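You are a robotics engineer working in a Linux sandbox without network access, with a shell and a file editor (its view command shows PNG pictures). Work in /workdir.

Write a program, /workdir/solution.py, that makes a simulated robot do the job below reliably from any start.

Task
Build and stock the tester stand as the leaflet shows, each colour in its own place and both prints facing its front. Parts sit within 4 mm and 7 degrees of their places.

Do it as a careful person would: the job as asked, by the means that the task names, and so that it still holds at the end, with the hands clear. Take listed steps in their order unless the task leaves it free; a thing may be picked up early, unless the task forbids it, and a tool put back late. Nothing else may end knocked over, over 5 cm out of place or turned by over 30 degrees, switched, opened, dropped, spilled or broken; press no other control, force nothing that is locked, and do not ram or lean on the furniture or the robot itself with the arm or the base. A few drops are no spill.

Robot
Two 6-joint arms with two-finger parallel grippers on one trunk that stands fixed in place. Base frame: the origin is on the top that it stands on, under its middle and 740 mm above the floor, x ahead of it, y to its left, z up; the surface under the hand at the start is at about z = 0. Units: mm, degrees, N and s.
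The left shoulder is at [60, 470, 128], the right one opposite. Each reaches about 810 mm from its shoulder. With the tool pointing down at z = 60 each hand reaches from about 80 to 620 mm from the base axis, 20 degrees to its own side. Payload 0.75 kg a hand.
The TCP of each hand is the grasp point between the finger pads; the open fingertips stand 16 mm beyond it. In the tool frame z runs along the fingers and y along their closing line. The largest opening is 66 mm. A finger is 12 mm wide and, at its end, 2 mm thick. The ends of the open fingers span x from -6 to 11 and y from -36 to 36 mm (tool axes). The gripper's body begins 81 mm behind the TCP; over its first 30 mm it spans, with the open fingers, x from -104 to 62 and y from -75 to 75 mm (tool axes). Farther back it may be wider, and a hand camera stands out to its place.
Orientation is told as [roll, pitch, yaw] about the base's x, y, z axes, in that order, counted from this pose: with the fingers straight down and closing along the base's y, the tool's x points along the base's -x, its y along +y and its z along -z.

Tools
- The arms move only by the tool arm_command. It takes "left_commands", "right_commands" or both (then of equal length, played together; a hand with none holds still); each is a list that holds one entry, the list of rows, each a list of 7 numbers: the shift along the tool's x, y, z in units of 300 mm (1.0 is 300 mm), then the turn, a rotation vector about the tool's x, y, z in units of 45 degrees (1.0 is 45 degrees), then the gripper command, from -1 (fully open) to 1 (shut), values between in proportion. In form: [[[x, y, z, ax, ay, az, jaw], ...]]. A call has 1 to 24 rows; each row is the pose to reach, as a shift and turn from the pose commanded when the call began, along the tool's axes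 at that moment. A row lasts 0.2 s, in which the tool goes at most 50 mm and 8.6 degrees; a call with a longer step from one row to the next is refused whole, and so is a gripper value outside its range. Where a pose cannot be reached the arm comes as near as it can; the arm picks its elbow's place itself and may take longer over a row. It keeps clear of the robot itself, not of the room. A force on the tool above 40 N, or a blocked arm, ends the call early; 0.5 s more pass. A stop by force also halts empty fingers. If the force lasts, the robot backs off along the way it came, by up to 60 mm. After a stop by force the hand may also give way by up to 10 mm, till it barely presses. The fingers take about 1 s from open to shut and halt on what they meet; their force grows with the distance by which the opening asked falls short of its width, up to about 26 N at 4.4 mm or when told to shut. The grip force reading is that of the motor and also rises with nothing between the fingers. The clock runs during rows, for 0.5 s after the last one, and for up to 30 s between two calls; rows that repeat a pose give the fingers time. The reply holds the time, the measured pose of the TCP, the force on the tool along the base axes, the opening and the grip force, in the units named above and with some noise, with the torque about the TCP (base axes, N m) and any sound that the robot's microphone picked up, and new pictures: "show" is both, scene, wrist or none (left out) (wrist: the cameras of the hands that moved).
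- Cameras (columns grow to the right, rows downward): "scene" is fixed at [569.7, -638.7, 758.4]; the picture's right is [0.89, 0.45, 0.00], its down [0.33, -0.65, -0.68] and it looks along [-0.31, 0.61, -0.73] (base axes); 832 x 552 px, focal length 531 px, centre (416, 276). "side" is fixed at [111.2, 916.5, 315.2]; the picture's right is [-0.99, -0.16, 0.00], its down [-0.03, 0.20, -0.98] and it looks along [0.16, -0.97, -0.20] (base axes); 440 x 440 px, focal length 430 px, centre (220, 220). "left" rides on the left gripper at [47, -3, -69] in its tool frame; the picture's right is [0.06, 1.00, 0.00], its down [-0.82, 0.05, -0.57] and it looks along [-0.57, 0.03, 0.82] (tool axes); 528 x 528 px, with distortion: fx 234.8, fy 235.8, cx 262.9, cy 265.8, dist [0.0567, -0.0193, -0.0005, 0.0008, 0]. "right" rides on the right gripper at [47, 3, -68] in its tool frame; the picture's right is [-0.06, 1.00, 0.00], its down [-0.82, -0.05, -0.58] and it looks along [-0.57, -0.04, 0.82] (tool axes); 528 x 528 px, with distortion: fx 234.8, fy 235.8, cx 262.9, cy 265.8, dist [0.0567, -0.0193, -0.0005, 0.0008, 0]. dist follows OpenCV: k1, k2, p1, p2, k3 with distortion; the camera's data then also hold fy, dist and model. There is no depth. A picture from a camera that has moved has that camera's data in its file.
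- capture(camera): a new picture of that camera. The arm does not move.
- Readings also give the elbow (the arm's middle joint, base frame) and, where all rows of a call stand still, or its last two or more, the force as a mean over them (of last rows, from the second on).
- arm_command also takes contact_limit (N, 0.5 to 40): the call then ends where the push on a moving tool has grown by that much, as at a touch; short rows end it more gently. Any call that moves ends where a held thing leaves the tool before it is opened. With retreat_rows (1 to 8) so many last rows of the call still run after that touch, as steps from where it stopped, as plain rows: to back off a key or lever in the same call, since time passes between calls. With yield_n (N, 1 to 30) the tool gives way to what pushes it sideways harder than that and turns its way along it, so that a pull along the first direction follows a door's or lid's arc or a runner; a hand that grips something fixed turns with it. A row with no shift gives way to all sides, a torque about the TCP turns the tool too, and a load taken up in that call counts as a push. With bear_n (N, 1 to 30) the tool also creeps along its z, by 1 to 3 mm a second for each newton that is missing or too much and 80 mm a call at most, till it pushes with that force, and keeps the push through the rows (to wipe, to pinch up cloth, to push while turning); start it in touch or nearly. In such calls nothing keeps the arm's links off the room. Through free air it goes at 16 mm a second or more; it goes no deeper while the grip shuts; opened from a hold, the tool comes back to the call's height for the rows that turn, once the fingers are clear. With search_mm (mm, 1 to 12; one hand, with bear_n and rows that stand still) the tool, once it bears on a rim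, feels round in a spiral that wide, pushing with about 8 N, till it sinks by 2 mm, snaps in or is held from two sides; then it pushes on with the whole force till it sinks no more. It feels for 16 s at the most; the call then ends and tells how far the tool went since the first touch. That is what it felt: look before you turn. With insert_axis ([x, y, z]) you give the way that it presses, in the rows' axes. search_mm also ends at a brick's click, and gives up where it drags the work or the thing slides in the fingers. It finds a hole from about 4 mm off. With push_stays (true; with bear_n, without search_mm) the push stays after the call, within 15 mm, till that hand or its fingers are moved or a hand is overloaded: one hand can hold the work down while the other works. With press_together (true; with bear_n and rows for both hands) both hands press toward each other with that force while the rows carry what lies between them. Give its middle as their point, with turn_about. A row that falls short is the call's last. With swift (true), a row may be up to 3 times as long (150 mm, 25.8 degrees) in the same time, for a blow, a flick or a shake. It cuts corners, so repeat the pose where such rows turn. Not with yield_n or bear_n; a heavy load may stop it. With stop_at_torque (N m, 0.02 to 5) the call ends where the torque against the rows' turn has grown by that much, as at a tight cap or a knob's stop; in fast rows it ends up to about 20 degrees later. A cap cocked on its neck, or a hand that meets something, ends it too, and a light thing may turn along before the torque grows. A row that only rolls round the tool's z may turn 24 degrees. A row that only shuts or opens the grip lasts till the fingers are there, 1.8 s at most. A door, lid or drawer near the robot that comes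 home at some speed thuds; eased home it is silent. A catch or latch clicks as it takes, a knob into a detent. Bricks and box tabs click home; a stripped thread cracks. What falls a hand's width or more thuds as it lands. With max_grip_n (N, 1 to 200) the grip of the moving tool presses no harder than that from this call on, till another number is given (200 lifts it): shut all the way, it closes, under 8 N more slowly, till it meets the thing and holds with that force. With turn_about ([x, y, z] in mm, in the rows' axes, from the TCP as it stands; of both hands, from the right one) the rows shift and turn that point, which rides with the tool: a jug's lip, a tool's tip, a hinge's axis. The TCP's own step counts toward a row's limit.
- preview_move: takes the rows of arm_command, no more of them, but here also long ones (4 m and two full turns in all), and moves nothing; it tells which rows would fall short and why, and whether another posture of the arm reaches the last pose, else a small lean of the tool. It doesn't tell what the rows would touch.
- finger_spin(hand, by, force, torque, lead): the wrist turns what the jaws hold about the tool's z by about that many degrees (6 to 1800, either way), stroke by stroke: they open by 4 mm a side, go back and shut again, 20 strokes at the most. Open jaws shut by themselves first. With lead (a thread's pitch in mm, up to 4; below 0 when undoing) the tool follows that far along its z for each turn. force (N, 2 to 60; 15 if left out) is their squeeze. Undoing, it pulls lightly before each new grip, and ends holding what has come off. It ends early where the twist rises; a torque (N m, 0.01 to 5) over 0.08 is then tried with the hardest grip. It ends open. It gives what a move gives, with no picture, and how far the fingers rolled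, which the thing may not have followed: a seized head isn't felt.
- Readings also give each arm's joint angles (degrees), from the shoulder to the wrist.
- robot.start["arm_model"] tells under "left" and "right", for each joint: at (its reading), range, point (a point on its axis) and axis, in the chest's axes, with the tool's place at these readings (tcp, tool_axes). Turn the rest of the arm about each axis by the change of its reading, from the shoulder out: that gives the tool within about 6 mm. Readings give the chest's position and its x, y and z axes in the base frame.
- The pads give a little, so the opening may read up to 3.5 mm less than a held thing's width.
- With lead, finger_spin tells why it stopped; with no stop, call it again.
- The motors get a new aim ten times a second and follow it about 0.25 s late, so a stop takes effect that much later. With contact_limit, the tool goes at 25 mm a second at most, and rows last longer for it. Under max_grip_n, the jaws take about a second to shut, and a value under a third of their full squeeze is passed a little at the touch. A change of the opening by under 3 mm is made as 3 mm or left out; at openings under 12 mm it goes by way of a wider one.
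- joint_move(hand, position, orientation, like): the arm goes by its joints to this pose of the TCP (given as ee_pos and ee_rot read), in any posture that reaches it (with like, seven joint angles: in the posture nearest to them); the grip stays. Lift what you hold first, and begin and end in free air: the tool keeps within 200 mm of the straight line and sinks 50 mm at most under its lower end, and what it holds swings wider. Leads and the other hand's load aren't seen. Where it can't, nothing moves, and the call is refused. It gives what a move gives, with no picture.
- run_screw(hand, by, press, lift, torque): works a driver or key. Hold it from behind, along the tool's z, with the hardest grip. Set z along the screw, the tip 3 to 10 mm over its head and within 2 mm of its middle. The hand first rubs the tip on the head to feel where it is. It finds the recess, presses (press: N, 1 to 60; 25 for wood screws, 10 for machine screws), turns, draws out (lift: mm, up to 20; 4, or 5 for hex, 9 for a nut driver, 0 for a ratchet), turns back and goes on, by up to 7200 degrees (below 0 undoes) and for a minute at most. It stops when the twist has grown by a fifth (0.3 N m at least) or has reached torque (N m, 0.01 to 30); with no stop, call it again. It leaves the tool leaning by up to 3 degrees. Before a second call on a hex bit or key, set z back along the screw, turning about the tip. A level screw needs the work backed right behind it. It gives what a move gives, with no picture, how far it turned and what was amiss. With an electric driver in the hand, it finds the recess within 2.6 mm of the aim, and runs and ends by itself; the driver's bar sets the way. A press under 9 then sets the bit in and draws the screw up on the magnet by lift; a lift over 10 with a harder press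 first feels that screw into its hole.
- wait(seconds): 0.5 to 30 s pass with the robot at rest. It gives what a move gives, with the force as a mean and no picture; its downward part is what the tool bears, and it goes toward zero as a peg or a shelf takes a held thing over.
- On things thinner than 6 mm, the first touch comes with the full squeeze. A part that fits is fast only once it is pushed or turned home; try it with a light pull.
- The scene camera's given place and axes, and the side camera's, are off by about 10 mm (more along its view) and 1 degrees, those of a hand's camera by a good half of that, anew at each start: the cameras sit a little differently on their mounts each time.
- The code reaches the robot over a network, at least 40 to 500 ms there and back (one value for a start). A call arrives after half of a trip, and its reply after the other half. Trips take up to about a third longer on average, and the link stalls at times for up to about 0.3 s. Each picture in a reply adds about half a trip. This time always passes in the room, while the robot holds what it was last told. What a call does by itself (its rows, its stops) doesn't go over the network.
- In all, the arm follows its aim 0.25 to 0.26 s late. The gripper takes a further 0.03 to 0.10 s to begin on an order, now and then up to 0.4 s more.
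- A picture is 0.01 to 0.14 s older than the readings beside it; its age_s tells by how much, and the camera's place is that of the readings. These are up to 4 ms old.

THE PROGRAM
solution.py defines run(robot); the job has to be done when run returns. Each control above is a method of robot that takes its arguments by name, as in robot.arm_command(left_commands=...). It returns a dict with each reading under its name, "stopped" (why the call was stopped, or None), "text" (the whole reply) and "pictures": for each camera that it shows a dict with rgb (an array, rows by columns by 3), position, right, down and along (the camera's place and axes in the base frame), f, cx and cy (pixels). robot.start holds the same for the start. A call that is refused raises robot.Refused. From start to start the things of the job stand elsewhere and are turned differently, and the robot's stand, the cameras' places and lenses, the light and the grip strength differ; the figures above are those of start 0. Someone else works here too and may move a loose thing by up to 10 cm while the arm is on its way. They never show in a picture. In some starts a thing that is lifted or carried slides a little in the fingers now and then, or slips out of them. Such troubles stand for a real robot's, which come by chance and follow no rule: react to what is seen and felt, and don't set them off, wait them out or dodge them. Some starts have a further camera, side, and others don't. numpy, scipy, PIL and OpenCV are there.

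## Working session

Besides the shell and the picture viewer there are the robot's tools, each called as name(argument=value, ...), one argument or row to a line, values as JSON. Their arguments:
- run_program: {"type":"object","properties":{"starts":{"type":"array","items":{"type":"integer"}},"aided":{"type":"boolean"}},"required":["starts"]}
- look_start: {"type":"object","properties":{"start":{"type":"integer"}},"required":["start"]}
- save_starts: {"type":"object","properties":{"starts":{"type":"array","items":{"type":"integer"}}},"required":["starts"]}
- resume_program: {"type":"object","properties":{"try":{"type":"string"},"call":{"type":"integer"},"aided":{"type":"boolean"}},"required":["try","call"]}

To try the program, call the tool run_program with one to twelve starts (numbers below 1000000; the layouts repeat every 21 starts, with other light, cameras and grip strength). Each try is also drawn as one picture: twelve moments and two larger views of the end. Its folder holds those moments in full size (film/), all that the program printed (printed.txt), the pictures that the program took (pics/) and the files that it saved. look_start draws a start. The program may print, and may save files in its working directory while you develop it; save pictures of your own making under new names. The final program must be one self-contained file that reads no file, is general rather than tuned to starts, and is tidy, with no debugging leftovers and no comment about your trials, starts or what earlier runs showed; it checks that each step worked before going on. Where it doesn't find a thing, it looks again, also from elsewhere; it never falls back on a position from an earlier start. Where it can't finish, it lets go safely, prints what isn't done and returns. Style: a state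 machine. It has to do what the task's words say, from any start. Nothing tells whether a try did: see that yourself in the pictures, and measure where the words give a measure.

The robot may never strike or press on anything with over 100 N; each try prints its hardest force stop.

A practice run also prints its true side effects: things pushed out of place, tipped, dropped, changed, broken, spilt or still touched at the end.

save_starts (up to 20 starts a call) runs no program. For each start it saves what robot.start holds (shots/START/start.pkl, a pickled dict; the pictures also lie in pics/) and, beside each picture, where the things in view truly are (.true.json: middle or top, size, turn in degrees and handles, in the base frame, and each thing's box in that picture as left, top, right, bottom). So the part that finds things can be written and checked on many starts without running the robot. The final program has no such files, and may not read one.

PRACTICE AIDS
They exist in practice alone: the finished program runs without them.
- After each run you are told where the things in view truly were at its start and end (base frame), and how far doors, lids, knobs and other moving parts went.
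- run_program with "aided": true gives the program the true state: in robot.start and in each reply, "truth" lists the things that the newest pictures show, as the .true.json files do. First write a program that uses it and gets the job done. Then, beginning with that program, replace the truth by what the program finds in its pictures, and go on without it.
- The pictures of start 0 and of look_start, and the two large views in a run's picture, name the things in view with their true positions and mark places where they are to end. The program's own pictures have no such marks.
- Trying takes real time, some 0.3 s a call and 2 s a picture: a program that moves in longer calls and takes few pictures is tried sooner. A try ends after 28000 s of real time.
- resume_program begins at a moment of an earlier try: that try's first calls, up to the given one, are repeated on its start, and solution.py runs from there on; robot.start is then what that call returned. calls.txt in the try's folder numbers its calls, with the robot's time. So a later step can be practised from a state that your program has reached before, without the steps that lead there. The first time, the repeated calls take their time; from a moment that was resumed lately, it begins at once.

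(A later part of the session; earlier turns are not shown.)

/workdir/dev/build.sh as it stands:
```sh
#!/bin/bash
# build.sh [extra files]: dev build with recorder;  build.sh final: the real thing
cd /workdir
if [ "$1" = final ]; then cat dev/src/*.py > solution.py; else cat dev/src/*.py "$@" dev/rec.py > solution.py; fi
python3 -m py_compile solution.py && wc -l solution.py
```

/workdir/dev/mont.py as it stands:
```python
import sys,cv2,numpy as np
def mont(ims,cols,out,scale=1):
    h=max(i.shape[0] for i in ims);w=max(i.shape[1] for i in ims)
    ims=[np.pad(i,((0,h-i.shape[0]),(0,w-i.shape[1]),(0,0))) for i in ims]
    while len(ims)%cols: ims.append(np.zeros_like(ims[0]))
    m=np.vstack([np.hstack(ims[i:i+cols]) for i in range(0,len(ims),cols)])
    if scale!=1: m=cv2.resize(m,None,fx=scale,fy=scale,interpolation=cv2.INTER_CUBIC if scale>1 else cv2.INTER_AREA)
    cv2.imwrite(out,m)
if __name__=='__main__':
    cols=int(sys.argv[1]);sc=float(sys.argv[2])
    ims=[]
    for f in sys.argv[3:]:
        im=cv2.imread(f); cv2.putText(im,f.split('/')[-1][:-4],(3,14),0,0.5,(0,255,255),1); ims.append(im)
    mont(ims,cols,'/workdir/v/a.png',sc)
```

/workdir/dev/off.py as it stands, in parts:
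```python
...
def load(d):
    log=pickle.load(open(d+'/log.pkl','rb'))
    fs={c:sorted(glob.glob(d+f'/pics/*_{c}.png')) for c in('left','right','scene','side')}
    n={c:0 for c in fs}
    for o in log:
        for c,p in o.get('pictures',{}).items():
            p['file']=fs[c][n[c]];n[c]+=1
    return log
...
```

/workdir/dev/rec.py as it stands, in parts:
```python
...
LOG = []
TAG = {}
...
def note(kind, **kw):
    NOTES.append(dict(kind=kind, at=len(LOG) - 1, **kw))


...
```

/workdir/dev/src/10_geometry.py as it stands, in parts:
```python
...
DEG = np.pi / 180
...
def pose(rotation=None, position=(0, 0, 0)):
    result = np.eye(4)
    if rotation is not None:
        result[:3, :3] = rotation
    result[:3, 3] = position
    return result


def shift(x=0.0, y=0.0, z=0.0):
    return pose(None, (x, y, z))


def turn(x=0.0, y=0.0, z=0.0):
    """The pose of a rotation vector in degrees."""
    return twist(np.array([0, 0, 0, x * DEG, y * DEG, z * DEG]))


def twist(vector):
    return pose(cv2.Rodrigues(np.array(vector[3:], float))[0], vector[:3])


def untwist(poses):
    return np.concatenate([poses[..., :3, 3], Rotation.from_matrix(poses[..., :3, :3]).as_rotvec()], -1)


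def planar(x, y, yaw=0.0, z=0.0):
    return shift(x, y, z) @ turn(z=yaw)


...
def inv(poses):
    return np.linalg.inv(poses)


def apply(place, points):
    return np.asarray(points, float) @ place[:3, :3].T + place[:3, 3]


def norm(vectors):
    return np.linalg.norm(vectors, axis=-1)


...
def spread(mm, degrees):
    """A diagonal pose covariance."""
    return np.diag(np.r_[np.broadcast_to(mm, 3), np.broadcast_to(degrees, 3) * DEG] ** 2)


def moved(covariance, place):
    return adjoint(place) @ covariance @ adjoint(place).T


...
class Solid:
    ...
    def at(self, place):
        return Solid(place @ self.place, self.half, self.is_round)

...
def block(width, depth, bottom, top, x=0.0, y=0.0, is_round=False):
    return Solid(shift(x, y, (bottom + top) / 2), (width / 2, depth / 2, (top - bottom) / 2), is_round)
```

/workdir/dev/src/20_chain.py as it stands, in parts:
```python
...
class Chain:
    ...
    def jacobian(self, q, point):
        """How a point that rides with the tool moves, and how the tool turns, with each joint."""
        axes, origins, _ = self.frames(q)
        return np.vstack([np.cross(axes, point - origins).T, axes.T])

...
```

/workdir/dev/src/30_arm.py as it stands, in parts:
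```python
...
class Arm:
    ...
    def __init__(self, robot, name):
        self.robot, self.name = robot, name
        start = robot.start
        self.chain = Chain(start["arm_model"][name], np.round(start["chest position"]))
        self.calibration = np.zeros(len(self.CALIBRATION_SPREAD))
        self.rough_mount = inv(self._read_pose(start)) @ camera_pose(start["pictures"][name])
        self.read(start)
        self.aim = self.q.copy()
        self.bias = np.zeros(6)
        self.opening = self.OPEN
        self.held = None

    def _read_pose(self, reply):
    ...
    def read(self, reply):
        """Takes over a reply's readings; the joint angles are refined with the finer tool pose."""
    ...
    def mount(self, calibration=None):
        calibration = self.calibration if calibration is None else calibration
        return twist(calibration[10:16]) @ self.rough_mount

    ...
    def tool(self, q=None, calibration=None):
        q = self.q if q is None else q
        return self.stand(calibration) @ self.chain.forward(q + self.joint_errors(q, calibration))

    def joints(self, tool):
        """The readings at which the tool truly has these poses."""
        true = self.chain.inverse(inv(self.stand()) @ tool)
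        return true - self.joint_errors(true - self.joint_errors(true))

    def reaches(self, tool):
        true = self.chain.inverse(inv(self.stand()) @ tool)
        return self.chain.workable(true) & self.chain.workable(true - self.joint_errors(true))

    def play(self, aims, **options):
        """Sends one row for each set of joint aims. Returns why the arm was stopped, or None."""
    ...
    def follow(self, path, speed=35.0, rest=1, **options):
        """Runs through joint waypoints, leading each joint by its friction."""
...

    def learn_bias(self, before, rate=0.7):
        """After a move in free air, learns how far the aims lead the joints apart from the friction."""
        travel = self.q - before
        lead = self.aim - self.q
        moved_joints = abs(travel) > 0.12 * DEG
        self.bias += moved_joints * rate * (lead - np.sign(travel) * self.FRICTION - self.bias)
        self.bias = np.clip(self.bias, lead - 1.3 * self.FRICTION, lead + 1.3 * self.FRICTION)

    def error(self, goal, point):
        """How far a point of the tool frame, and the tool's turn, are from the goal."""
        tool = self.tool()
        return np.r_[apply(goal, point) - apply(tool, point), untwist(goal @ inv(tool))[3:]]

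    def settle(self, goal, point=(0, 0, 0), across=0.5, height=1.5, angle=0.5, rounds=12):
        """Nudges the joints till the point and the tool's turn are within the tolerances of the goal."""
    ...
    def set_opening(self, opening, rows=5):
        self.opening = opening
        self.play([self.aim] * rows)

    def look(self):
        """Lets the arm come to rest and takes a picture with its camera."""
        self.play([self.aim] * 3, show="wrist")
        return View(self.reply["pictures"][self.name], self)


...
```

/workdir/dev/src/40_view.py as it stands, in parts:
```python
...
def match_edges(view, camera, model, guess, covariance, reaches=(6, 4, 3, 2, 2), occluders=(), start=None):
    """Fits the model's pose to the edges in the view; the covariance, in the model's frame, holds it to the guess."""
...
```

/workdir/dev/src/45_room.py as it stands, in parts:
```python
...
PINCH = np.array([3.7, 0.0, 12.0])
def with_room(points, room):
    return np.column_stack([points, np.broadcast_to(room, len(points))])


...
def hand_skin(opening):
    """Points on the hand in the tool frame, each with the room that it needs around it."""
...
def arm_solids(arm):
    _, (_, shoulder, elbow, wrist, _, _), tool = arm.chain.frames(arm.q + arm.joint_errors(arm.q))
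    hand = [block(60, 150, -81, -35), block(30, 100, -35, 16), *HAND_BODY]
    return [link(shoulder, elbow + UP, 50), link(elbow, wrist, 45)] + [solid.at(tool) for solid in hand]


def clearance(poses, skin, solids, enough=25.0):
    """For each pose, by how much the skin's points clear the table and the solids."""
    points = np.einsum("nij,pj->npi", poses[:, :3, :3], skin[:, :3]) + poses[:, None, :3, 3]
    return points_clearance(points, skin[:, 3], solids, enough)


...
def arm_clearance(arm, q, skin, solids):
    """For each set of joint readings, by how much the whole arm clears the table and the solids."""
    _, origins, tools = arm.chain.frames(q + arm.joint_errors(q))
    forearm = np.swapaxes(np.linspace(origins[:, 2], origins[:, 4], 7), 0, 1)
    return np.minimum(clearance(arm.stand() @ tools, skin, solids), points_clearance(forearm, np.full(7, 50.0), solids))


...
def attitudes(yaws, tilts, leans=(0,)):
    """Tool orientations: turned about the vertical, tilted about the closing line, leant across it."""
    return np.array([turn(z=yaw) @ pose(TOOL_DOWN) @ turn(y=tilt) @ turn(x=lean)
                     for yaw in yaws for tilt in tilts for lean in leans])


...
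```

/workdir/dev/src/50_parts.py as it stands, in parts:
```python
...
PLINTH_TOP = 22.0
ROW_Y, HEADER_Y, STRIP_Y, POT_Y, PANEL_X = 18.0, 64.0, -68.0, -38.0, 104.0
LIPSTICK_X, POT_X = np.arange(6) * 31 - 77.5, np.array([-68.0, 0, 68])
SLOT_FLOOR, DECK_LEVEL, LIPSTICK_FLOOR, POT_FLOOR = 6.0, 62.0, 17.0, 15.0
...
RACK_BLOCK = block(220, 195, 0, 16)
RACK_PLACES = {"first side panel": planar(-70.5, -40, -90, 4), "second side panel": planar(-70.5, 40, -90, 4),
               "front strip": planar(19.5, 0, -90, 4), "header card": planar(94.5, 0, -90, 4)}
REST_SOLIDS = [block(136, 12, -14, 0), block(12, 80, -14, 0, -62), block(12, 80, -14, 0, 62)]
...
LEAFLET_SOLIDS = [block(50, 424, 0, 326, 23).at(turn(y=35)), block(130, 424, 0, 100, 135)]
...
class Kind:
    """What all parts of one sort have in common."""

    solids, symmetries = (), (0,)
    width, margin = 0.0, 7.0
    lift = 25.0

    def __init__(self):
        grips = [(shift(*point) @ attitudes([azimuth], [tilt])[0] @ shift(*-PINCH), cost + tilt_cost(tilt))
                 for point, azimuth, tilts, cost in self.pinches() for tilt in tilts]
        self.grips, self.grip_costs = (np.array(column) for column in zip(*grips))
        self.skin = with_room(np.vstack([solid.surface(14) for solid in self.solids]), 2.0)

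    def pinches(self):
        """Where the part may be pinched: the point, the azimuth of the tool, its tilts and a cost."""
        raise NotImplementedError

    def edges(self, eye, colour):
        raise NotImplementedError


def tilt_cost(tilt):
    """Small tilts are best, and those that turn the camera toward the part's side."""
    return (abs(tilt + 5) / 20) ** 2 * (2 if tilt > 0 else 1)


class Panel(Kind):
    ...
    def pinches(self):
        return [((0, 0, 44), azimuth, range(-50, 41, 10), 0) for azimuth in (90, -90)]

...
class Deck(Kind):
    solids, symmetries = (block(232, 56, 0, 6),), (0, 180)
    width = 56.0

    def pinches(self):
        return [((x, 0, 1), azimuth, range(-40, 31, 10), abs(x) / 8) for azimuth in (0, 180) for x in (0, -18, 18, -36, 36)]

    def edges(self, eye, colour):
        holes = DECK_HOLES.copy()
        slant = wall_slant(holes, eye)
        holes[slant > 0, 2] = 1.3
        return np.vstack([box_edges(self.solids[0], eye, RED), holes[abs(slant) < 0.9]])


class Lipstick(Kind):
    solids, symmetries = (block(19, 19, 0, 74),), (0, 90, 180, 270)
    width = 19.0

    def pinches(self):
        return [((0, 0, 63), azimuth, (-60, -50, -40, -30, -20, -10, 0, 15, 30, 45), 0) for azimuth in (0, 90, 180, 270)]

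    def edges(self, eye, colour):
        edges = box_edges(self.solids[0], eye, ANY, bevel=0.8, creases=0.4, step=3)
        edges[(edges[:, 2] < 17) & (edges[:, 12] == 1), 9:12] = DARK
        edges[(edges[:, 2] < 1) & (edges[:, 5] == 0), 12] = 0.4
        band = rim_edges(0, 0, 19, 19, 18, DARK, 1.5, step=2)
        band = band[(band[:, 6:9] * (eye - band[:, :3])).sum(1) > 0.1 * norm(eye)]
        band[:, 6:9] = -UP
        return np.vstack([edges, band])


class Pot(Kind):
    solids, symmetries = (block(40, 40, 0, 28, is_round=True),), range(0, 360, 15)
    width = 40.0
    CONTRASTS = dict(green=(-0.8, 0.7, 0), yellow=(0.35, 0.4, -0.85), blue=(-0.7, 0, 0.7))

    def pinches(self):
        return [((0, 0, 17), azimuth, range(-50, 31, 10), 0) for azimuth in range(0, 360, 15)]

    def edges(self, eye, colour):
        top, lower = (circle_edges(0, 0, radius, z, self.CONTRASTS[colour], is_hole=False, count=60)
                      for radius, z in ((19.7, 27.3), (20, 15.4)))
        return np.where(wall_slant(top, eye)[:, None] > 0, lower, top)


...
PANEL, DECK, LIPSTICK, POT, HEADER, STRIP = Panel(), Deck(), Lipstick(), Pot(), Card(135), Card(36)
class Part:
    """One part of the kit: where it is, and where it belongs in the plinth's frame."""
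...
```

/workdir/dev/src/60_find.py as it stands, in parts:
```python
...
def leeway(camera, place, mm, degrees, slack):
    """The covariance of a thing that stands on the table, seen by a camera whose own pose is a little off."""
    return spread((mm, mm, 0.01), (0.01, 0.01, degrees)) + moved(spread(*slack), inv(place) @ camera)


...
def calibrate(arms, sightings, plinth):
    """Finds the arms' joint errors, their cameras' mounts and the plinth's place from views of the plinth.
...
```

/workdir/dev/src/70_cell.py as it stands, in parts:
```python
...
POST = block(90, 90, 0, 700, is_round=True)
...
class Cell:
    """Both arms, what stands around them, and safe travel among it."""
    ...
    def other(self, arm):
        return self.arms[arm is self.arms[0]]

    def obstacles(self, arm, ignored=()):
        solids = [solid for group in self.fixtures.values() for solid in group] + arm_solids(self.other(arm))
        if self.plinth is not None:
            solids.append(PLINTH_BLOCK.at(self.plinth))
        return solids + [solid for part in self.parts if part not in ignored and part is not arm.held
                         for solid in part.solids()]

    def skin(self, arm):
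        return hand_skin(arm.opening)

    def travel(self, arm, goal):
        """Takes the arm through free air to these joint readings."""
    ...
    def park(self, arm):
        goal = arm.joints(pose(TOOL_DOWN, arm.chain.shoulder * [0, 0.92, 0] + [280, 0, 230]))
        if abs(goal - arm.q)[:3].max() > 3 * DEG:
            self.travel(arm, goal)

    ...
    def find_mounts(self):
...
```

```bash
cd /workdir && python3 - <<'EOF'
p='dev/src/50_parts.py';s=open(p).read()
s=s.replace('''    solids, symmetries = (), (0,)
    width, margin = 0.0, 7.0
    lift = 25.0

    def __init__(self):
        grips = [(shift(*point) @ attitudes([azimuth], [tilt])[0] @ shift(*-PINCH), cost + tilt_cost(tilt))
                 for point, azimuth, tilts, cost in self.pinches() for tilt in tilts]
        self.grips, self.grip_costs = (np.array(column) for column in zip(*grips))
''','''    solids, symmetries = (), (0,)
    width, margin, slack = 0.0, 6.0, 4.0
    depth, lift = PLINTH_TOP - SLOT_FLOOR, 24.0

    def __init__(self):
        grips = [(shift(*point) @ attitudes([azimuth], [tilt])[0] @ shift(*-PINCH), cost + tilt_cost(tilt))
                 for point, azimuth, tilts, cost in self.pinches() for tilt in tilts]
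        self.grips, self.grip_costs = (np.array(column) for column in zip(*grips))
        self.turned_grips = np.array([abs((turn(z=angle) @ self.grips)[:, None] - self.grips).sum((2, 3)).argmin(1)
                                      for angle in self.symmetries])
''')
s=s.replace('''    width = 56.0
''','''    width, margin, slack = 56.0, 5.0, 5.0
    depth = 12.0
''')
s=s.replace('''    width = 19.0
''','''    width, margin, slack = 19.0, 5.0, 2.0
    depth = DECK_LEVEL + 6 - LIPSTICK_FLOOR
''')
s=s.replace('''    width = 40.0
''','''    width, margin, slack = 40.0, 5.0, 2.5
    depth = PLINTH_TOP - POT_FLOOR
''')
open(p,'w').write(s)
p='dev/src/70_cell.py';s=open(p).read()
s=s.replace('''        return hand_skin(arm.opening)
''','''        if arm.held is None:
            return hand_skin(arm.opening)
        carried = arm.held.kind.skin
        return np.vstack([hand_skin(arm.held.kind.width), with_room(apply(inv(arm.grip), carried[:, :3]), carried[:, 3])])
''')
open(p,'w').write(s)
p='dev/src/30_arm.py';s=open(p).read()
s=s.replace("        self.held = None\n","        self.held = self.grip = None\n")
open(p,'w').write(s)
EOF
cat > dev/src/80_transfer.py <<'EOF'


# ---------------------------------------------------------------- choosing a grip

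STAND_OFF = 45.0


def station_costs(cell, arm, part, place, opening, rise, backing):
    """For each grip of the part at this place: how awkward it is, infinite where it can't be had."""
    kind = part.kind
    tools = place @ kind.grips
    stations = np.array([tools, shift(z=rise) @ tools, shift(z=-4) @ tools, tools @ shift(z=-backing)])
    costs = np.full(len(tools), np.inf)
    usable = arm.reaches(stations.reshape(-1, 4, 4)).reshape(4, -1).all(0)
    if usable.any():
        solids = cell.obstacles(None, (part,)) + [solid.at(place) for solid in kind.solids]
        q = arm.joints(stations[:, usable].reshape(-1, 4, 4)).reshape(4, -1, 6)
        room = np.min([arm_clearance(arm, angles, hand_skin(opening), solids[:-len(kind.solids)]) for angles in q[[0, 3]]], 0)
        body = hand_skin(opening)[hand_skin(opening)[:, 2] < -55]
        room = np.minimum(room, clearance(tools[usable], body, solids[-len(kind.solids):]))
        strain = (np.maximum(0, 45 - q[:, :, 2].min(0) / DEG) / 12) ** 2 + (np.maximum(0, 35 - q[:, :, 4].min(0) / DEG) / 12) ** 2
        strain += (q[0, :, 3] / DEG / 45) ** 2 + (np.maximum(0, abs(q[0, :, 5]) / DEG - 150) / 12) ** 2
        costs[usable] = np.where(room > -0.5, strain + (np.maximum(0, 5 - room) / 2) ** 2, np.inf)
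    return costs


def best_transfer(cell, part, goal, arms):
    """The least awkward way to take the part to the goal: its cost, the arm, the grip and the part's pose there."""
    kind, options = part.kind, [(np.inf, None, None, None)]
    for arm in arms:
        taking = kind.grip_costs + station_costs(cell, arm, part, part.place, kind.width + 2 * kind.margin, kind.lift, STAND_OFF)
        if np.isfinite(taking).any():
            leaving = station_costs(cell, arm, part, goal, kind.width + 2 * kind.slack, kind.depth + 12, 20)
            costs = taking + leaving[kind.turned_grips]
            turning, grip = np.unravel_index(costs.argmin(), costs.shape)
            options.append((costs.min(), arm, kind.grips[grip], goal @ turn(z=kind.symmetries[turning])))
    return min(options, key=lambda option: option[0])
EOF
python3 - <<'EOF'
p='/workdir/dev/src/70_cell.py';s=open(p).read()
s=s.replace('''        solids = [solid for group in self.fixtures.values() for solid in group] + arm_solids(self.other(arm))
''','''        """What this arm has to keep clear of; without an arm, all but the robot."""
        solids = [solid for group in self.fixtures.values() for solid in group]
        if arm is not None:
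            solids += arm_solids(self.other(arm))
            ignored = (*ignored, arm.held)
''').replace('''for part in self.parts if part not in ignored and part is not arm.held
                         for solid in part.solids()]''','''for part in self.parts if part not in ignored for solid in part.solids()]''')
open(p,'w').write(s)
EOF
cat > dev/truthy.py <<'EOF'


# ---- dev only: world from truth
ORDER=['beige','pink','orange','red','purple','brown'];POTS=['green','yellow','blue']
def tplace(t): return planar(t['centre'][0],t['centre'][1],t['yaw'],t['foot_top_z'][0])
def from_truth(c,things,T=np.eye(4),leaflet=None):
    by={}
    for t in things:
        if not any(u['centre']==t['centre'] for u in by.get(t['name'],[])): by.setdefault(t['name'],[]).append(t)
    P=lambda n,i=0:T@tplace(by[n][i])
    parts=[]
    def add(name,kind,place,seat,colour=None):
        p=Part(name,kind,place,colour);p.seat=seat;parts.append(p)
    for i in(0,1): add('side panel',PANEL,P('side panel',i),shift((-1,1)[i]*PANEL_X,ROW_Y,SLOT_FLOOR))
    add('lipstick deck',DECK,P('lipstick deck'),shift(0,ROW_Y,DECK_LEVEL))
    for n,x in zip(ORDER,LIPSTICK_X): add(n+' lipstick',LIPSTICK,P(n+' lipstick'),shift(x,ROW_Y,LIPSTICK_FLOOR),n)
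    for n,x in zip(POTS,POT_X): add(n+' balm pot',POT,P(n+' balm pot'),shift(x,POT_Y,POT_FLOOR),n)
    add('header card',HEADER,P('header card'),shift(0,HEADER_Y,SLOT_FLOOR))
    add('front strip',STRIP,P('front strip'),shift(0,STRIP_Y,SLOT_FLOOR))
    c.parts=parts
    if c.plinth is None: c.plinth=P('tester plinth')
    rack=P('header card')@inv(RACK_PLACES['header card'])
    if leaflet is None: leaflet=by.get('leaflet',[None])[0]
    c.fixtures={'post':[POST],'rack':[RACK_BLOCK.at(rack)],'rest':[s.at(P('lipstick deck')) for s in REST_SOLIDS],'beyond':[block(500,400,0,145,400,640)]}
    if leaflet: c.fixtures['leaflet']=[s.at(T@planar(leaflet['centre'][0]-96,leaflet['centre'][1],leaflet['yaw']+90)) for s in LEAFLET_SOLIDS]
EOF
cat > dev/t_plan.py <<'EOF'
from off import *
exec(open('dev/truthy.py').read())
def things(n):
    return [t for f in glob.glob(f'shots/{n}/pics/*.true.json') for t in json.load(open(f))['things']]
def cell_of(n):
    st=pickle.load(open(f'shots/{n}/start.pkl','rb'));c=Cell(types.SimpleNamespace(start=st))
    from_truth(c,things(n),leaflet=LF.get(n));return c
LF={}
for d in glob.glob('runs/0*_start*/log.pkl'):
    n=int(d.split('start')[1].split('/')[0])%21
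    for o in pickle.load(open(d,'rb')):
        for t in o.get('truth',[]):
            if t['name']=='leaflet': LF[n]=t
if __name__=='__main__':
  for n in range(21):
    c=cell_of(n);out=[];t0=time.time()
    for p in c.parts:
        cost,arm,grip,goal=best_transfer(c,p,c.plinth@p.seat,c.arms)
        if arm is None or np.isinf(cost): out.append(p.name[:3]+':XXXX')
        else: out.append('%s:%s%.0f/%d'%(p.name[:3],arm.name[0].upper(),cost,round(np.arctan2(-grip[2,0],-grip[2,2])/DEG)))
        p.place=c.plinth@p.seat
    print(n,'leaflet' in c.fixtures,*out,round(time.time()-t0,1))
EOF
python3 dev/t_plan.py
```

```text
0 True sid:L0/0 sid:L0/0 lip:R3/30 bei:R1/20 pin:L0/10 ora:L2/30 red:R6/20 pur:L4/30 bro:L3/30 gre:XXXX yel:XXXX blu:L1/20 hea:L0/0 fro:L1/0 3.9
1 True sid:L0/0 sid:L0/0 lip:R1/10 bei:R0/10 pin:R5/30 ora:R5/30 red:L0/0 pur:R5/30 bro:L0/10 gre:R0/10 yel:R0/10 blu:R0/10 hea:L0/0 fro:L1/0 5.1
2 False sid:L0/0 sid:L1/10 lip:R1/20 bei:L0/10 pin:L0/0 ora:L0/0 red:L0/0 pur:R0/10 bro:R0/0 gre:R2/30 yel:R0/10 blu:R0/0 hea:L0/0 fro:L1/0 4.0
3 False sid:L0/0 sid:L4/40 lip:R1/10 bei:R0/10 pin:R3/20 ora:R3/20 red:L0/10 pur:L3/30 bro:L2/20 gre:R0/10 yel:R0/10 blu:R0/10 hea:L0/0 fro:L2/10 3.9
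4 True sid:L0/0 sid:L0/0 lip:R0/0 bei:R0/0 pin:R0/0 ora:L0/0 red:R0/0 pur:R0/10 bro:R0/10 gre:R0/0 yel:R0/0 blu:R0/0 hea:L1/10 fro:L1/0 5.0
5 True sid:L0/0 sid:XXXX lip:R0/0 bei:R0/10 pin:R0/0 ora:R0/0 red:R0/0 pur:R0/0 bro:R0/0 gre:R0/0 yel:R0/0 blu:R0/0 hea:L2/20 fro:L1/0 4.0
6 False sid:L0/0 sid:XXXX lip:R0/0 bei:R1/20 pin:R0/0 ora:R0/0 red:R0/0 pur:R0/0 bro:R0/0 gre:R0/10 yel:R0/0 blu:R0/0 hea:L2/20 fro:L1/0 5.9
7 True sid:L2/20 sid:L0/0 lip:R0/0 bei:R0/0 pin:R0/0 ora:R0/0 red:R0/0 pur:R0/10 bro:R0/10 gre:R0/0 yel:R0/0 blu:R2/10 hea:L0/0 fro:L1/0 4.8
8 True sid:L0/0 sid:L4/30 lip:R0/10 bei:R0/0 pin:R0/10 ora:R0/10 red:R1/20 pur:R1/20 bro:R3/30 gre:R0/10 yel:R0/10 blu:R0/0 hea:L0/0 fro:L4/10 4.2
9 True sid:L1/20 sid:L0/0 lip:R0/10 bei:R0/10 pin:R0/10 ora:R1/20 red:L0/0 pur:R3/30 bro:R5/30 gre:R0/0 yel:R0/0 blu:R0/10 hea:L0/0 fro:L1/0 5.6
10 False sid:L0/0 sid:L1/10 lip:R1/10 bei:R4/40 pin:R2/30 ora:L1/20 red:R1/20 pur:R0/10 bro:R0/0 gre:R2/30 yel:R0/10 blu:R0/0 hea:L0/0 fro:L1/0 3.9
11 True sid:L0/0 sid:L0/0 lip:L8/40 bei:R1/20 pin:R6/20 ora:L0/10 red:L0/0 pur:R9/30 bro:L7/40 gre:R0/10 yel:R0/10 blu:R0/10 hea:L0/0 fro:L1/0 4.1
12 False sid:L0/0 sid:L0/0 lip:R0/0 bei:R0/0 pin:R0/0 ora:R0/10 red:L0/0 pur:R1/20 bro:L0/10 gre:R1/20 yel:R0/0 blu:R0/0 hea:L0/0 fro:L1/0 5.3
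13 True sid:L0/0 sid:L5/40 lip:R0/0 bei:R2/30 pin:R1/20 ora:R0/10 red:R0/0 pur:R2/-15 bro:R0/0 gre:R1/10 yel:R0/0 blu:R0/0 hea:L0/10 fro:L1/0 3.8
14 True sid:L0/0 sid:L0/0 lip:R1/20 bei:R1/20 pin:L0/0 ora:L0/10 red:L0/0 pur:L0/0 bro:R5/10 gre:L0/0 yel:XXXX blu:XXXX hea:L0/0 fro:L1/0 4.3
15 True sid:L0/0 sid:XXXX lip:R2/10 bei:R0/0 pin:R0/0 ora:R0/0 red:L0/0 pur:R0/0 bro:R0/0 gre:R0/0 yel:R0/0 blu:R0/0 hea:L0/0 fro:L1/0 6.2
16 False sid:L0/0 sid:L6/40 lip:R0/0 bei:R1/20 pin:R1/10 ora:R0/10 red:R0/0 pur:R0/0 bro:R0/10 gre:R0/10 yel:R0/0 blu:R0/0 hea:L0/10 fro:L1/0 5.1
17 True sid:L0/0 sid:L1/20 lip:R0/10 bei:R2/30 pin:R1/20 ora:R1/20 red:R0/10 pur:R0/0 bro:R0/0 gre:R2/20 yel:R0/0 blu:R0/0 hea:L0/0 fro:L1/0 4.0
18 False sid:L0/0 sid:L1/20 lip:R0/10 bei:L0/10 pin:R2/20 ora:L0/0 red:R0/10 pur:R1/20 bro:L0/10 gre:R1/20 yel:R0/0 blu:R0/0 hea:L0/0 fro:L1/0 3.8
19 False sid:L0/0 sid:L0/0 lip:R0/0 bei:R0/0 pin:L0/0 ora:L0/0 red:L0/10 pur:L0/10 bro:R2/30 gre:L0/0 yel:R1/0 blu:XXXX hea:L0/0 fro:L1/0 4.1
20 False sid:L2/20 sid:XXXX lip:R0/10 bei:R3/30 pin:L0/0 ora:L0/10 red:R0/10 pur:R0/10 bro:R0/0 gre:R1/20 yel:R0/0 blu:R0/0 hea:L1/20 fro:L1/0 4.4
```

```bash
cd /workdir && python3 - <<'EOF'
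p='dev/src/30_arm.py';s=open(p).read()
s=s.replace('''    def learn_bias(self''','''    def glide(self, goal, step=7.0, **options):
        """Takes the tool along the straight line to this pose."""
        start = self.tool()
        way = untwist(inv(start) @ goal)
        shares = np.linspace(0, 1, int(max(norm(way[:3]) / step, norm(way[3:]) / (3 * DEG))) + 2)[1:]
        return self.follow(self.joints(np.array([start @ twist(share * way) for share in shares])), **options)

    def learn_bias(self''')
open(p,'w').write(s)
EOF
cat > dev/exp7.py <<'EOF'
def tru(arm,part,T):
    ts=[t for t in arm.reply.get('truth',[]) if t['name']==part.name]
    if not ts: return None
    t=min(ts,key=lambda t:norm(apply(T,t['centre'])-part.place[:3,3]))
    return t['centre'],t['yaw'],t['tilt'],t['foot_top_z']
def tw(T): return untwist(T)/np.repeat([1,DEG],3)
def in_hand(view,arm):
    part=arm.held;pinch=arm.grip@shift(*PINCH)
    cov=moved(spread((2,.3,2),(2,3,1.5)),pinch)+moved(spread(.3,.2),arm.grip@arm.mount())
    return match_edges(view,arm.mount(),part.edges,inv(arm.grip),cov,(8,6,4,3,2,2))
def shoulder_raised(arm,tool,point,h):
    q=arm.joints(tool);q[1]+=h/arm.chain.jacobian(q,apply(tool,point))[2,1];return q
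def run(robot):
    c=Cell(robot);L,R=c.arms
    c.find_mounts();TAG['tag']='cal';c.calibrate()
    note('cal',cals=[a.calibration for a in c.arms],mounts=[a.rough_mount for a in c.arms],plinth=c.plinth)
    things=[t for o in LOG for t in o.get('truth',[])]
    T=c.plinth@inv(tplace([t for t in things if t['name']=='tester plinth'][0]))
    from_truth(c,things,T)
    for part in c.parts:
        k=part.kind
        cost,arm,grip,goal=best_transfer(c,part,c.plinth@part.seat,c.arms)
        if not np.isfinite(cost): print(part.name,'no way');continue
        print('==',part.name,arm.name,round(cost,1),'tilt',round(np.arctan2(-grip[2,0],-grip[2,2])/DEG),'call',len(LOG))
        c.park(c.other(arm))
        arm.opening=k.width+2*k.margin
        TAG['tag']='pre '+part.name
        c.travel(arm,arm.joints(part.place@grip@shift(z=-STAND_OFF)))
        v=arm.look()
        m=match_edges(v,v.camera,part.edges,part.place,leeway(v.camera,part.place,3,3,(1,.3)),(10,7,5,3,2,2),c.obstacles(arm,(part,)))
        print(' pre',tw(inv(part.place)@m.place),round(m.support,2),m.count)
        note('pre',name=part.name,guess=part.place,fit=m.place,grip=grip)
        if m.support>.6: part.place=m.place
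        g=part.place@grip
        arm.glide(g@shift(z=-16));arm.settle(g@shift(z=-16),PINCH,1.2,3,1)
        arm.glide(g);ok=arm.settle(g,PINCH,.7,1,.6)
        print(' at grip',ok,tw(inv(g)@arm.tool()))
        arm.set_opening(0,7)
        print(' shut gap',arm.gap,arm.reply[arm.name+'_finger_force'],tw(inv(g)@arm.tool()))
        arm.held,arm.grip=part,grip
        TAG['tag']='lift '+part.name
        arm.glide(shift(z=k.lift)@arm.tool())
        v=arm.look();m=in_hand(v,arm)
        note('lift',name=part.name,grip=grip,fit=m.place)
        print(' hand',tw(shift(*-PINCH)@m.place@grip@shift(*PINCH)),round(m.support,2),m.count,'gap',arm.gap,tru(arm,part,T))
        TAG['tag']='over '+part.name
        rel=inv(c.plinth)@goal
        c.travel(arm,arm.joints(shift(z=k.depth+14)@goal@grip))
        v=arm.look();m=in_hand(v,arm)
        print(' hand',tw(shift(*-PINCH)@m.place@grip@shift(*PINCH)),round(m.support,2),m.count,'gap',arm.gap,tru(arm,part,T))
        note('over',name=part.name,grip=grip,fit=m.place)
        held=inv(m.place) if m.support>.6 else grip
        part.place=arm.tool()@inv(held)
        occ=[s for p in c.parts for s in p.solids()]
        pm=match_edges(v,v.camera,plinth_edges,c.plinth,leeway(v.camera,c.plinth,2,.5,(1,.3)),(8,5,3,2,2),occ)
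        print(' target',tw(inv(goal)@pm.place@rel),round(pm.support,2),pm.count)
        goal=pm.place@rel;top=goal
        if k is LIPSTICK:
            d=c.parts[2];dm=match_edges(v,v.camera,d.edges,pm.place@d.seat,spread((1.5,1,.5),(.5,.3,.5)),(6,4,3,2,2),[s for p in c.parts if p is not d for s in p.solids()])
            top=dm.place@inv(d.seat)@rel;print(' deck',tw(inv(goal)@top),round(dm.support,2),dm.count)
        point=inv(held)[:3,3]
        entry=shift(z=k.depth-1)@top@held
        hover=arm.tool(shoulder_raised(arm,entry,point,6))
        arm.glide(hover);ok=arm.settle(hover,point,.45,1.5,.35)
        print(' hover',ok,arm.error(hover,point)/np.repeat([1,DEG],3))
        TAG['tag']='hover '+part.name;arm.look()
        aim=arm.aim.copy();aim[1]=shoulder_raised(arm,entry,point,-4)[1]+arm.bias[1]+arm.FRICTION[1]
        st=arm.play(list(np.linspace(arm.aim,aim,7)[1:])+[aim]*2)
        print(' entered',st,tw(inv(goal)@arm.tool()@inv(held))-[0,0,k.depth,0,0,0],arm.force)
        TAG['tag']='in '+part.name;arm.look()
        if (inv(goal)@arm.tool()@inv(held))[2,3]>k.depth-2.5: print(' NOT IN')
        st=arm.glide(shift(z=-2)@goal@held,4,rest=2)
        print(' seated',st,tw(inv(goal)@arm.tool()@inv(held)),arm.force)
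        TAG['tag']='seated '+part.name;arm.look()
        arm.aim=arm.q+arm.bias
        arm.set_opening(k.width+2*k.slack,6);arm.held=None;part.place=c.plinth@rel
        print(' opened',arm.gap,tw(inv(goal)@arm.tool()@inv(held)))
        arm.glide(arm.tool()@shift(z=-STAND_OFF))
        TAG['tag']='done '+part.name;arm.look()
        print(' done',tru(arm,part,T),'wanted',tw(inv(T)@part.place))
    c.park(L);c.park(R)
EOF
dev/build.sh dev/truthy.py dev/exp7.py
```

```text
1332 solution.py
```

run_program(
  starts=[4],
  aided=true,
)

```text
start 4: the program ran to its end; ended at 807 s after 403 calls; force stops 1, the hardest at 40 N; side effects: none; picture: runs/012_start4/film.png
truly, at the start (base frame, mm): tester plinth middle [161.0, 20.0, 11.0], turned 82.0 degrees; side panel middle [216.0, 340.0, 38.0], turned -90.0 degrees; side panel middle [216.0, 260.0, 38.0], turned -90.0 degrees; header card middle [381.0, 300.0, 72.0], turned -90.0 degrees; front strip middle [306.0, 300.0, 22.0], turned -90.0 degrees; lipstick deck middle [375.0, -210.0, 17.0], turned -88.0 degrees; beige lipstick middle [488.0, -399.0, 37.0], turned 58.0 degrees; pink lipstick middle [160.0, -195.0, 37.0], turned -90.0 degrees; orange lipstick middle [299.0, 32.0, 37.0], turned 29.0 degrees; red lipstick middle [178.0, -241.0, 37.0], turned -101.0 degrees; purple lipstick middle [159.0, -337.0, 37.0], turned 145.0 degrees; brown lipstick middle [300.0, -149.0, 37.0], turned 28.0 degrees; green balm pot middle [58.0, -190.0, 14.0], turned 25.0 degrees; yellow balm pot middle [317.0, -405.0, 14.0], turned -136.0 degrees; blue balm pot middle [280.0, -258.0, 14.0], turned 106.0 degrees; leaflet middle [574.0, 24.0, 133.0], turned -87.0 degrees
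truly, at the end (base frame, mm): tester plinth middle [123.0, 54.0, 11.0], turned 72.0 degrees; side panel middle [74.0, -39.0, 40.0], turned 72.0 degrees; side panel middle [139.0, 159.0, 40.0], turned -108.0 degrees; header card middle [381.0, 300.0, 72.0], turned -90.0 degrees; front strip middle [306.0, 300.0, 22.0], turned -90.0 degrees; lipstick deck middle [107.0, 59.0, 65.0], turned 72.0 degrees; beige lipstick middle [240.0, -111.0, 10.0], turned -174.0 degrees; pink lipstick middle [84.0, -22.0, 78.0], turned 36.0 degrees; orange lipstick middle [149.0, 15.0, 32.0], turned 177.0 degrees; red lipstick middle [186.0, -201.0, 10.0], turned -101.0 degrees; purple lipstick middle [218.0, -15.0, 21.0], turned 85.0 degrees; brown lipstick middle [253.0, 73.0, 10.0], turned -24.0 degrees; green balm pot middle [190.0, -58.0, 23.0], turned -120.0 degrees; yellow balm pot middle [282.0, -317.0, 14.0], turned -136.0 degrees; blue balm pot middle [280.0, -258.0, 14.0], turned 106.0 degrees; wooden rest middle [375.0, -210.0, 7.0], turned -88.0 degrees
.  ]
== brown lipstick right 0.1 tilt 10 call 311
 pre [ 1.68 -1.16 -2.48 -0.04  0.06  0.81] 0.86 81
 at grip True [ 0.16  0.14 -0.2   0.2   0.32  0.04]
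 shut gap 17.8 32.9 [-0.42  0.32 -0.42  0.15  0.16  0.02]
 hand [-1.84  0.26  1.98  0.1   1.55  0.26] 1.0 62 gap 17.8 ([297.0, -144.0, 62.0], 29.0, 0, [25.0, 100.0])
 hand [-1.54  0.18  1.43  0.35  2.22  0.19] 0.88 62 gap 17.8 ([124.0, 96.0, 106.0], 87.0, 10, [68.0, 144.0])
 target [-0.69  1.68  0.5   0.07  0.02 -0.17] 0.08 127
 deck [-0.01 -1.83 -0.08  0.01  0.01 -0.23] 0.02 58
 hover False [-0.65 -1.45 -0.47 -0.31 -0.1  -0.1 ]
 entered None [ 0.49 -1.7  -3.6   0.15 -0.3  -0.22] [ 0.3 -1.4  5. ]
 seated None [20.76 -2.87 43.04 -0.12 -6.28 -0.31] [ 1.7  5.2 32.7]
 opened 23.0 [-0.13 -1.49 -6.55  0.12  0.13 -0.34]
 done ([157.0, 90.0, 105.0], 79.0, 7, [67.0, 143.0]) wanted [153.96  99.25  17.     0.     0.    82.  ]
== green balm pot right 0.1 tilt 0 call 350
 pre [-0.37 -0.85 -0.49 -0.   -0.   -0.09] 0.7 60
 at grip True [ 0.05 -0.37 -0.23 -0.23  0.04  0.26]
 shut gap 38.4 33.0 [-0.33 -0.96 -0.61 -0.15 -0.01  0.35]
 hand [ 0.3   0.06  0.83 -0.07 -0.4  -0.  ] 0.93 42 gap 38.4 ([60.0, -184.0, 42.0], 24.0, 0, [28.0, 56.0])
 hand [-0.47  0.03  1.71 -0.41 -0.82 -0.01] 0.86 42 gap 38.4 ([210.0, -58.0, 17.0], -126.0, 9, [-1.0, 34.0])
 target [ 0.88 -0.01 -0.01  0.   -0.02 -0.03] 0.06 30
 hover True [ 0.16 -0.41 -0.69 -0.12 -0.12 -0.08]
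 entered None [ 0.35 -0.91 -2.14 -0.36  0.02  0.09] [-1.5 -3.1  7. ]
 NOT IN
 seated None [-1.6   1.15  1.99 -0.44  0.62 -0.26] [ 1.7  1.8 11.1]
 opened 45.4 [ 1.34  2.91 -3.24  0.03  0.09 -0.47]
 done ([190.0, -58.0, 23.0], -120.0, 41, [-3.0, 48.0]) wanted [ 189.17  -52.63   15.     -0.     -0.   -128.  ]
== yellow balm pot right 0.1 tilt 0 call 383
 pre [-0.24  0.64 -1.12 -0.03  0.06  0.16] 0.96 52
 at grip True [-0.31 -0.52  0.66  0.03 -0.13  0.08]
 shut gap 0.0 22.0 [ 0.27 -1.08  0.93 -0.01  0.    0.38]
 hand [ 0. -0.  0.  0.  0. -0.] 0.0 28 gap 0.0 ([282.0, -317.0, 14.0], -136.0, 0, [0.0, 28.0])
Traceback (most recent call last):
  File "solution.py", line 1327, in run
    _run(Recorder(robot))
    ~~~~^^^^^^^^^^^^^^^^^
  File "solution.py", line 1252, in run
    c.travel(arm,arm.joints(shift(z=k.depth+14)@goal@grip))
    ~~~~~~~~^^^^^^^^^^^^^^^^^^^^^^^^^^^^^^^^^^^^^^^^^^^^^^^
  File "solution.py", line 1075, in travel
    raise Setback("the %s arm was stopped on its way" % arm.name)
<run_path>.Setback: the right arm was stopped on its way
calls 404 pictures 94 cpu 99 t 807.0
```

```bash
cd /workdir && head -90 runs/012_start4/printed.txt
```

```text
left [0.7 0.4 0.8 0.6 0.7 0.8 0.7 1.1 0.6]
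right [0.7 0.4 0.8 0.6 0.7 0.8 0.7 1.1 0.6 0.6 1.  0.7 0.7 1.1 1.2 0.6 0.7 3.4]
== side panel left 0.1 tilt 0 call 41
 pre [ 1.19  0.19  0.25  0.01 -0.2  -0.99] 0.71 31
 at grip True [ 0.07  0.25  0.77  0.27 -0.04 -0.26]
 shut gap 4.8 33.3 [-0.03  0.11  1.54  0.17  0.02  0.1 ]
 hand [-1.17  0.53  0.32 -1.18 -3.75 -0.21] 0.93 44 gap 4.8 ([216.0, 340.0, 63.0], -91.0, 1, [29.0, 97.0])
 hand [ 0.69  0.74 -2.   -0.22 -0.37 -1.99] 0.86 44 gap 4.8 ([216.0, 260.0, 38.0], -90.0, 0, [4.0, 72.0])
 target [-0.05 -0.15  0.02  0.01  0.02  0.04] 0.99 177
 hover True [-0.1  -0.31 -0.16 -0.16 -0.21 -0.06]
 entered None [ 0.89  0.53 -1.67  0.45 -0.55 -0.13] [-0.1  7.4 -0.2]
 NOT IN
 seated None [-2.92 -1.83 13.53 -0.51  1.01  0.47] [-0.4 -4.2 10.5]
 opened 13.9 [-2.97 -2.06 10.55 -0.53  1.11  0.21]
 done ([129.0, -83.0, 40.0], 82.0, 0, [6.0, 74.0]) wanted [128.7  -80.48   6.     0.     0.    82.  ]
== side panel left 0.1 tilt 0 call 66
 pre [ 1.17  0.38 -0.08  0.05 -0.14  0.25] 0.81 37
 at grip True [ 0.28  0.51 -0.9  -0.07  0.03 -0.18]
 shut gap 4.9 32.8 [ 0.61  0.84 -0.97 -0.19  0.13 -0.43]
 hand [ 1.58 -0.74 -2.62  2.31  2.8  -0.1 ] 0.74 43 gap 4.8 ([215.0, 259.0, 61.0], -89.0, 0, [27.0, 96.0])
 hand [ 1.54 -0.11 -2.9  -0.59  4.65 -0.49] 0.61 51 gap 4.8 ([155.0, 127.0, 67.0], -98.0, 1, [33.0, 101.0])
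 target [ 3.21 -0.01  0.49  0.06  0.04  0.36] 0.96 198
 hover True [-0.34  0.21  0.61 -0.08  0.25  0.18]
 entered None [ 0.93  2.68  0.07  0.12 -0.36  0.35] [0.5 3.4 8.6]
 NOT IN
 seated None [ 1.13 10.26  8.06  0.93 -1.29  0.87] [ 3.8  3.3 16.7]
 opened 13.9 [-0.09 -0.75 -1.22 -0.09 -0.25 -0.03]
 done ([162.0, 123.0, 47.0], -98.0, 17, [6.0, 87.0]) wanted [157.65 125.49   6.    -0.    -0.   -98.  ]
== lipstick deck right 0.1 tilt 10 call 91
 pre [ 0.28  0.31 -1.33 -0.    0.24 -0.12] 0.94 179
 at grip True [-0.17  0.16  0.16 -0.17 -0.15 -0.12]
 shut gap 55.0 32.9 [ 0.2   0.06  0.15 -0.14 -0.06 -0.06]
 hand [ 0.05  0.04 -0.06  0.38 -0.03  0.06] 0.83 165 gap 55.0 ([373.0, -210.0, 39.0], -88.0, 0, [36.0, 42.0])
 hand [ 0.18  0.14 -0.14  0.71 -0.08  0.03] 0.77 165 gap 55.0 ([142.0, 21.0, 91.0], 82.0, 1, [87.0, 94.0])
 target [-1.33 -0.63 -1.29  0.27  0.12  0.28] 1.0 94
 hover True [-0.39  0.1   0.02 -0.04  0.15  0.11]
 entered None [ 1.04  0.6  -2.26  0.05  0.15  0.16] [ 0.  -3.1  4.3]
 NOT IN
 seated None [ 4.47 -0.02  9.28 -0.07 -1.31  0.07] [-0.4 -3.5 18.7]
 opened 65.9 [ 0.87 -0.48 -2.52  0.04  0.01 -0.12]
 done ([149.0, 18.0, 72.0], 79.0, 4, [61.0, 83.0]) wanted [143.18  22.51  62.     0.     0.    82.  ]
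== beige lipstick right 0.1 tilt 10 call 127
 pre [ 0.57 -1.13 -0.61  0.23  0.05  0.67] 0.75 82
 at grip True [ 0.37 -0.27 -0.1   0.14  0.03  0.12]
 shut gap 17.8 32.9 [ 0.02  0.18 -0.03 -0.01 -0.07  0.05]
 hand [-1.82  0.32  4.96  0.22  1.49  0.56] 0.88 65 gap 17.8 ([485.0, -399.0, 60.0], 58.0, 1, [23.0, 97.0])
 hand [ 0.53  0.01  3.17 -0.07 -2.34  0.1 ] 0.9 66 gap 17.8 ([126.0, -56.0, 107.0], 172.0, 2, [70.0, 145.0])
 target [-1.33  2.6   0.35  0.29 -0.01  0.4 ] 0.96 193
 deck [-0.51 -0.28 -0.06 -0.05 -0.01 -0.09] 0.1 172
 hover True [ 0.32  0.2  -0.5  -0.07  0.04  0.03]
 entered None [ 0.63 -1.47  0.82 -0.44  0.02 -0.06] [-1.2 -5.6 11.5]
 NOT IN
 seated None [-16.79  -7.23   6.62  -1.56   0.76  -2.  ] [ 5.3 -1.1 12.2]
 opened 22.8 [-1.5  -2.85 -2.86 -0.36 -0.01 -0.6 ]
 done ([240.0, -138.0, 10.0], -176.0, 90, [0.0, 19.0]) wanted [132.39 -54.24  17.     0.     0.   172.  ]
== pink lipstick right 0.1 tilt 10 call 162
 pre [ 0.75  2.15 -1.64  0.05 -0.15 -0.64] 0.98 82
 at grip True [ 0.04  0.53 -0.54 -0.27 -0.05  0.1 ]
 shut gap 17.9 33.4 [ 0.15  1.3  -0.12 -0.66 -0.1   0.17]
 hand [ 0.1   0.19  0.21  1.07 -1.37 -0.11] 0.97 64 gap 17.9 ([159.0, -195.0, 61.0], -90.0, 0, [24.0, 98.0])
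 hand [-2.66 -0.1   4.03  0.75  3.48 -0.28] 0.95 62 gap 17.9 ([135.0, -25.0, 113.0], -8.0, 1, [75.0, 150.0])
 target [-3.11 -0.13 -0.86 -0.2   0.18  0.42] 0.17 238
 deck [-0.27 -0.01 -0.   -0.01 -0.    0.05] 0.09 83
 hover True [-0.3  -0.1   0.38 -0.03  0.13 -0.17]
 entered None [ 0.74 -2.06 -0.75 -0.2  -0.42  0.16] [-0.4 -3.9  6.4]
 NOT IN
 seated None [ 2.43 27.17 40.71  7.12 -0.61 -0.16] [ 1.   4.4 31.8]
 opened 23.0 [-0.35  1.51 -2.46  0.41  0.13 -0.11]
 done ([137.0, -13.0, 82.0], -15.0, 87, [71.0, 94.0]) wanted [136.7  -23.54  17.     0.     0.    -8.  ]
== orange lipstick left 0.1 tilt 10 call 198
 pre [-0.32 -1.52 -1.79  0.14  0.14  0.52] 1.0 78
 at grip True [-0.3   0.19 -0.5  -0.1  -0.25 -0.06]
 shut gap 17.8 32.9 [ 0.08  0.15 -0.39 -0.1  -0.14 -0.06]
 hand [-0.96  0.15  1.3   0.38  1.21  0.57] 0.97 65 gap 17.8 ([297.0, 33.0, 60.0], 29.0, 1, [23.0, 98.0])
 hand [-0.91  0.2   1.21  0.19  1.31  0.17] 0.83 65 gap 17.8 ([137.0, 13.0, 119.0], -8.0, 0, [82.0, 156.0])
 target [-4.78  0.48 -1.3  -0.    0.31 -1.07] 0.27 263
 deck [-1.51 -0.17  0.03  0.01 -0.01  0.12] 0.08 97
 hover True [-0.2   0.38 -0.6  -0.01 -0.02 -0.15]
 entered None [-1.43 -1.9   5.61 -0.84 -0.21  0.01] [-0.7  2.9 17.3]
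 NOT IN
 seated None [-3.2  -7.27  0.91 -0.88 -0.31 -0.64] [-0.3 -5.6  8.9]
 opened 22.8 [-2.25 -1.17 -7.01  0.25 -0.04 -0.76]
 done ([134.0, 21.0, 82.0], -9.0, 94, [70.0, 94.0]) wanted [141.02   7.16  17.     0.     0.    -8.  ]
== red lipstick right 0.1 tilt 10 call 228
 pre [ 0.48  2.19 -1.35 -0.18  0.01  0.8 ] 0.93 98
 at grip True [ 0.09  0.35  0.54 -0.06 -0.06 -0.18]
 shut gap 0.0 26.1 [-0.3   0.12  1.2   0.02 -0.18 -0.  ]
 hand [-0.32  0.18  0.15 -1.58 -0.13  0.3 ] 0.13 59 gap 0.0 ([186.0, -201.0, 10.0], -101.0, 90, [0.0, 19.0])
 hand [ 4.54  0.91 -0.29  4.27  6.    0.36] 0.39 62 gap 0.0 ([186.0, -201.0, 10.0], -101.0, 90, [0.0, 19.0])
 target [-1.16 -1.21 -0.21 -0.05  0.09  0.78] 0.06 241
```

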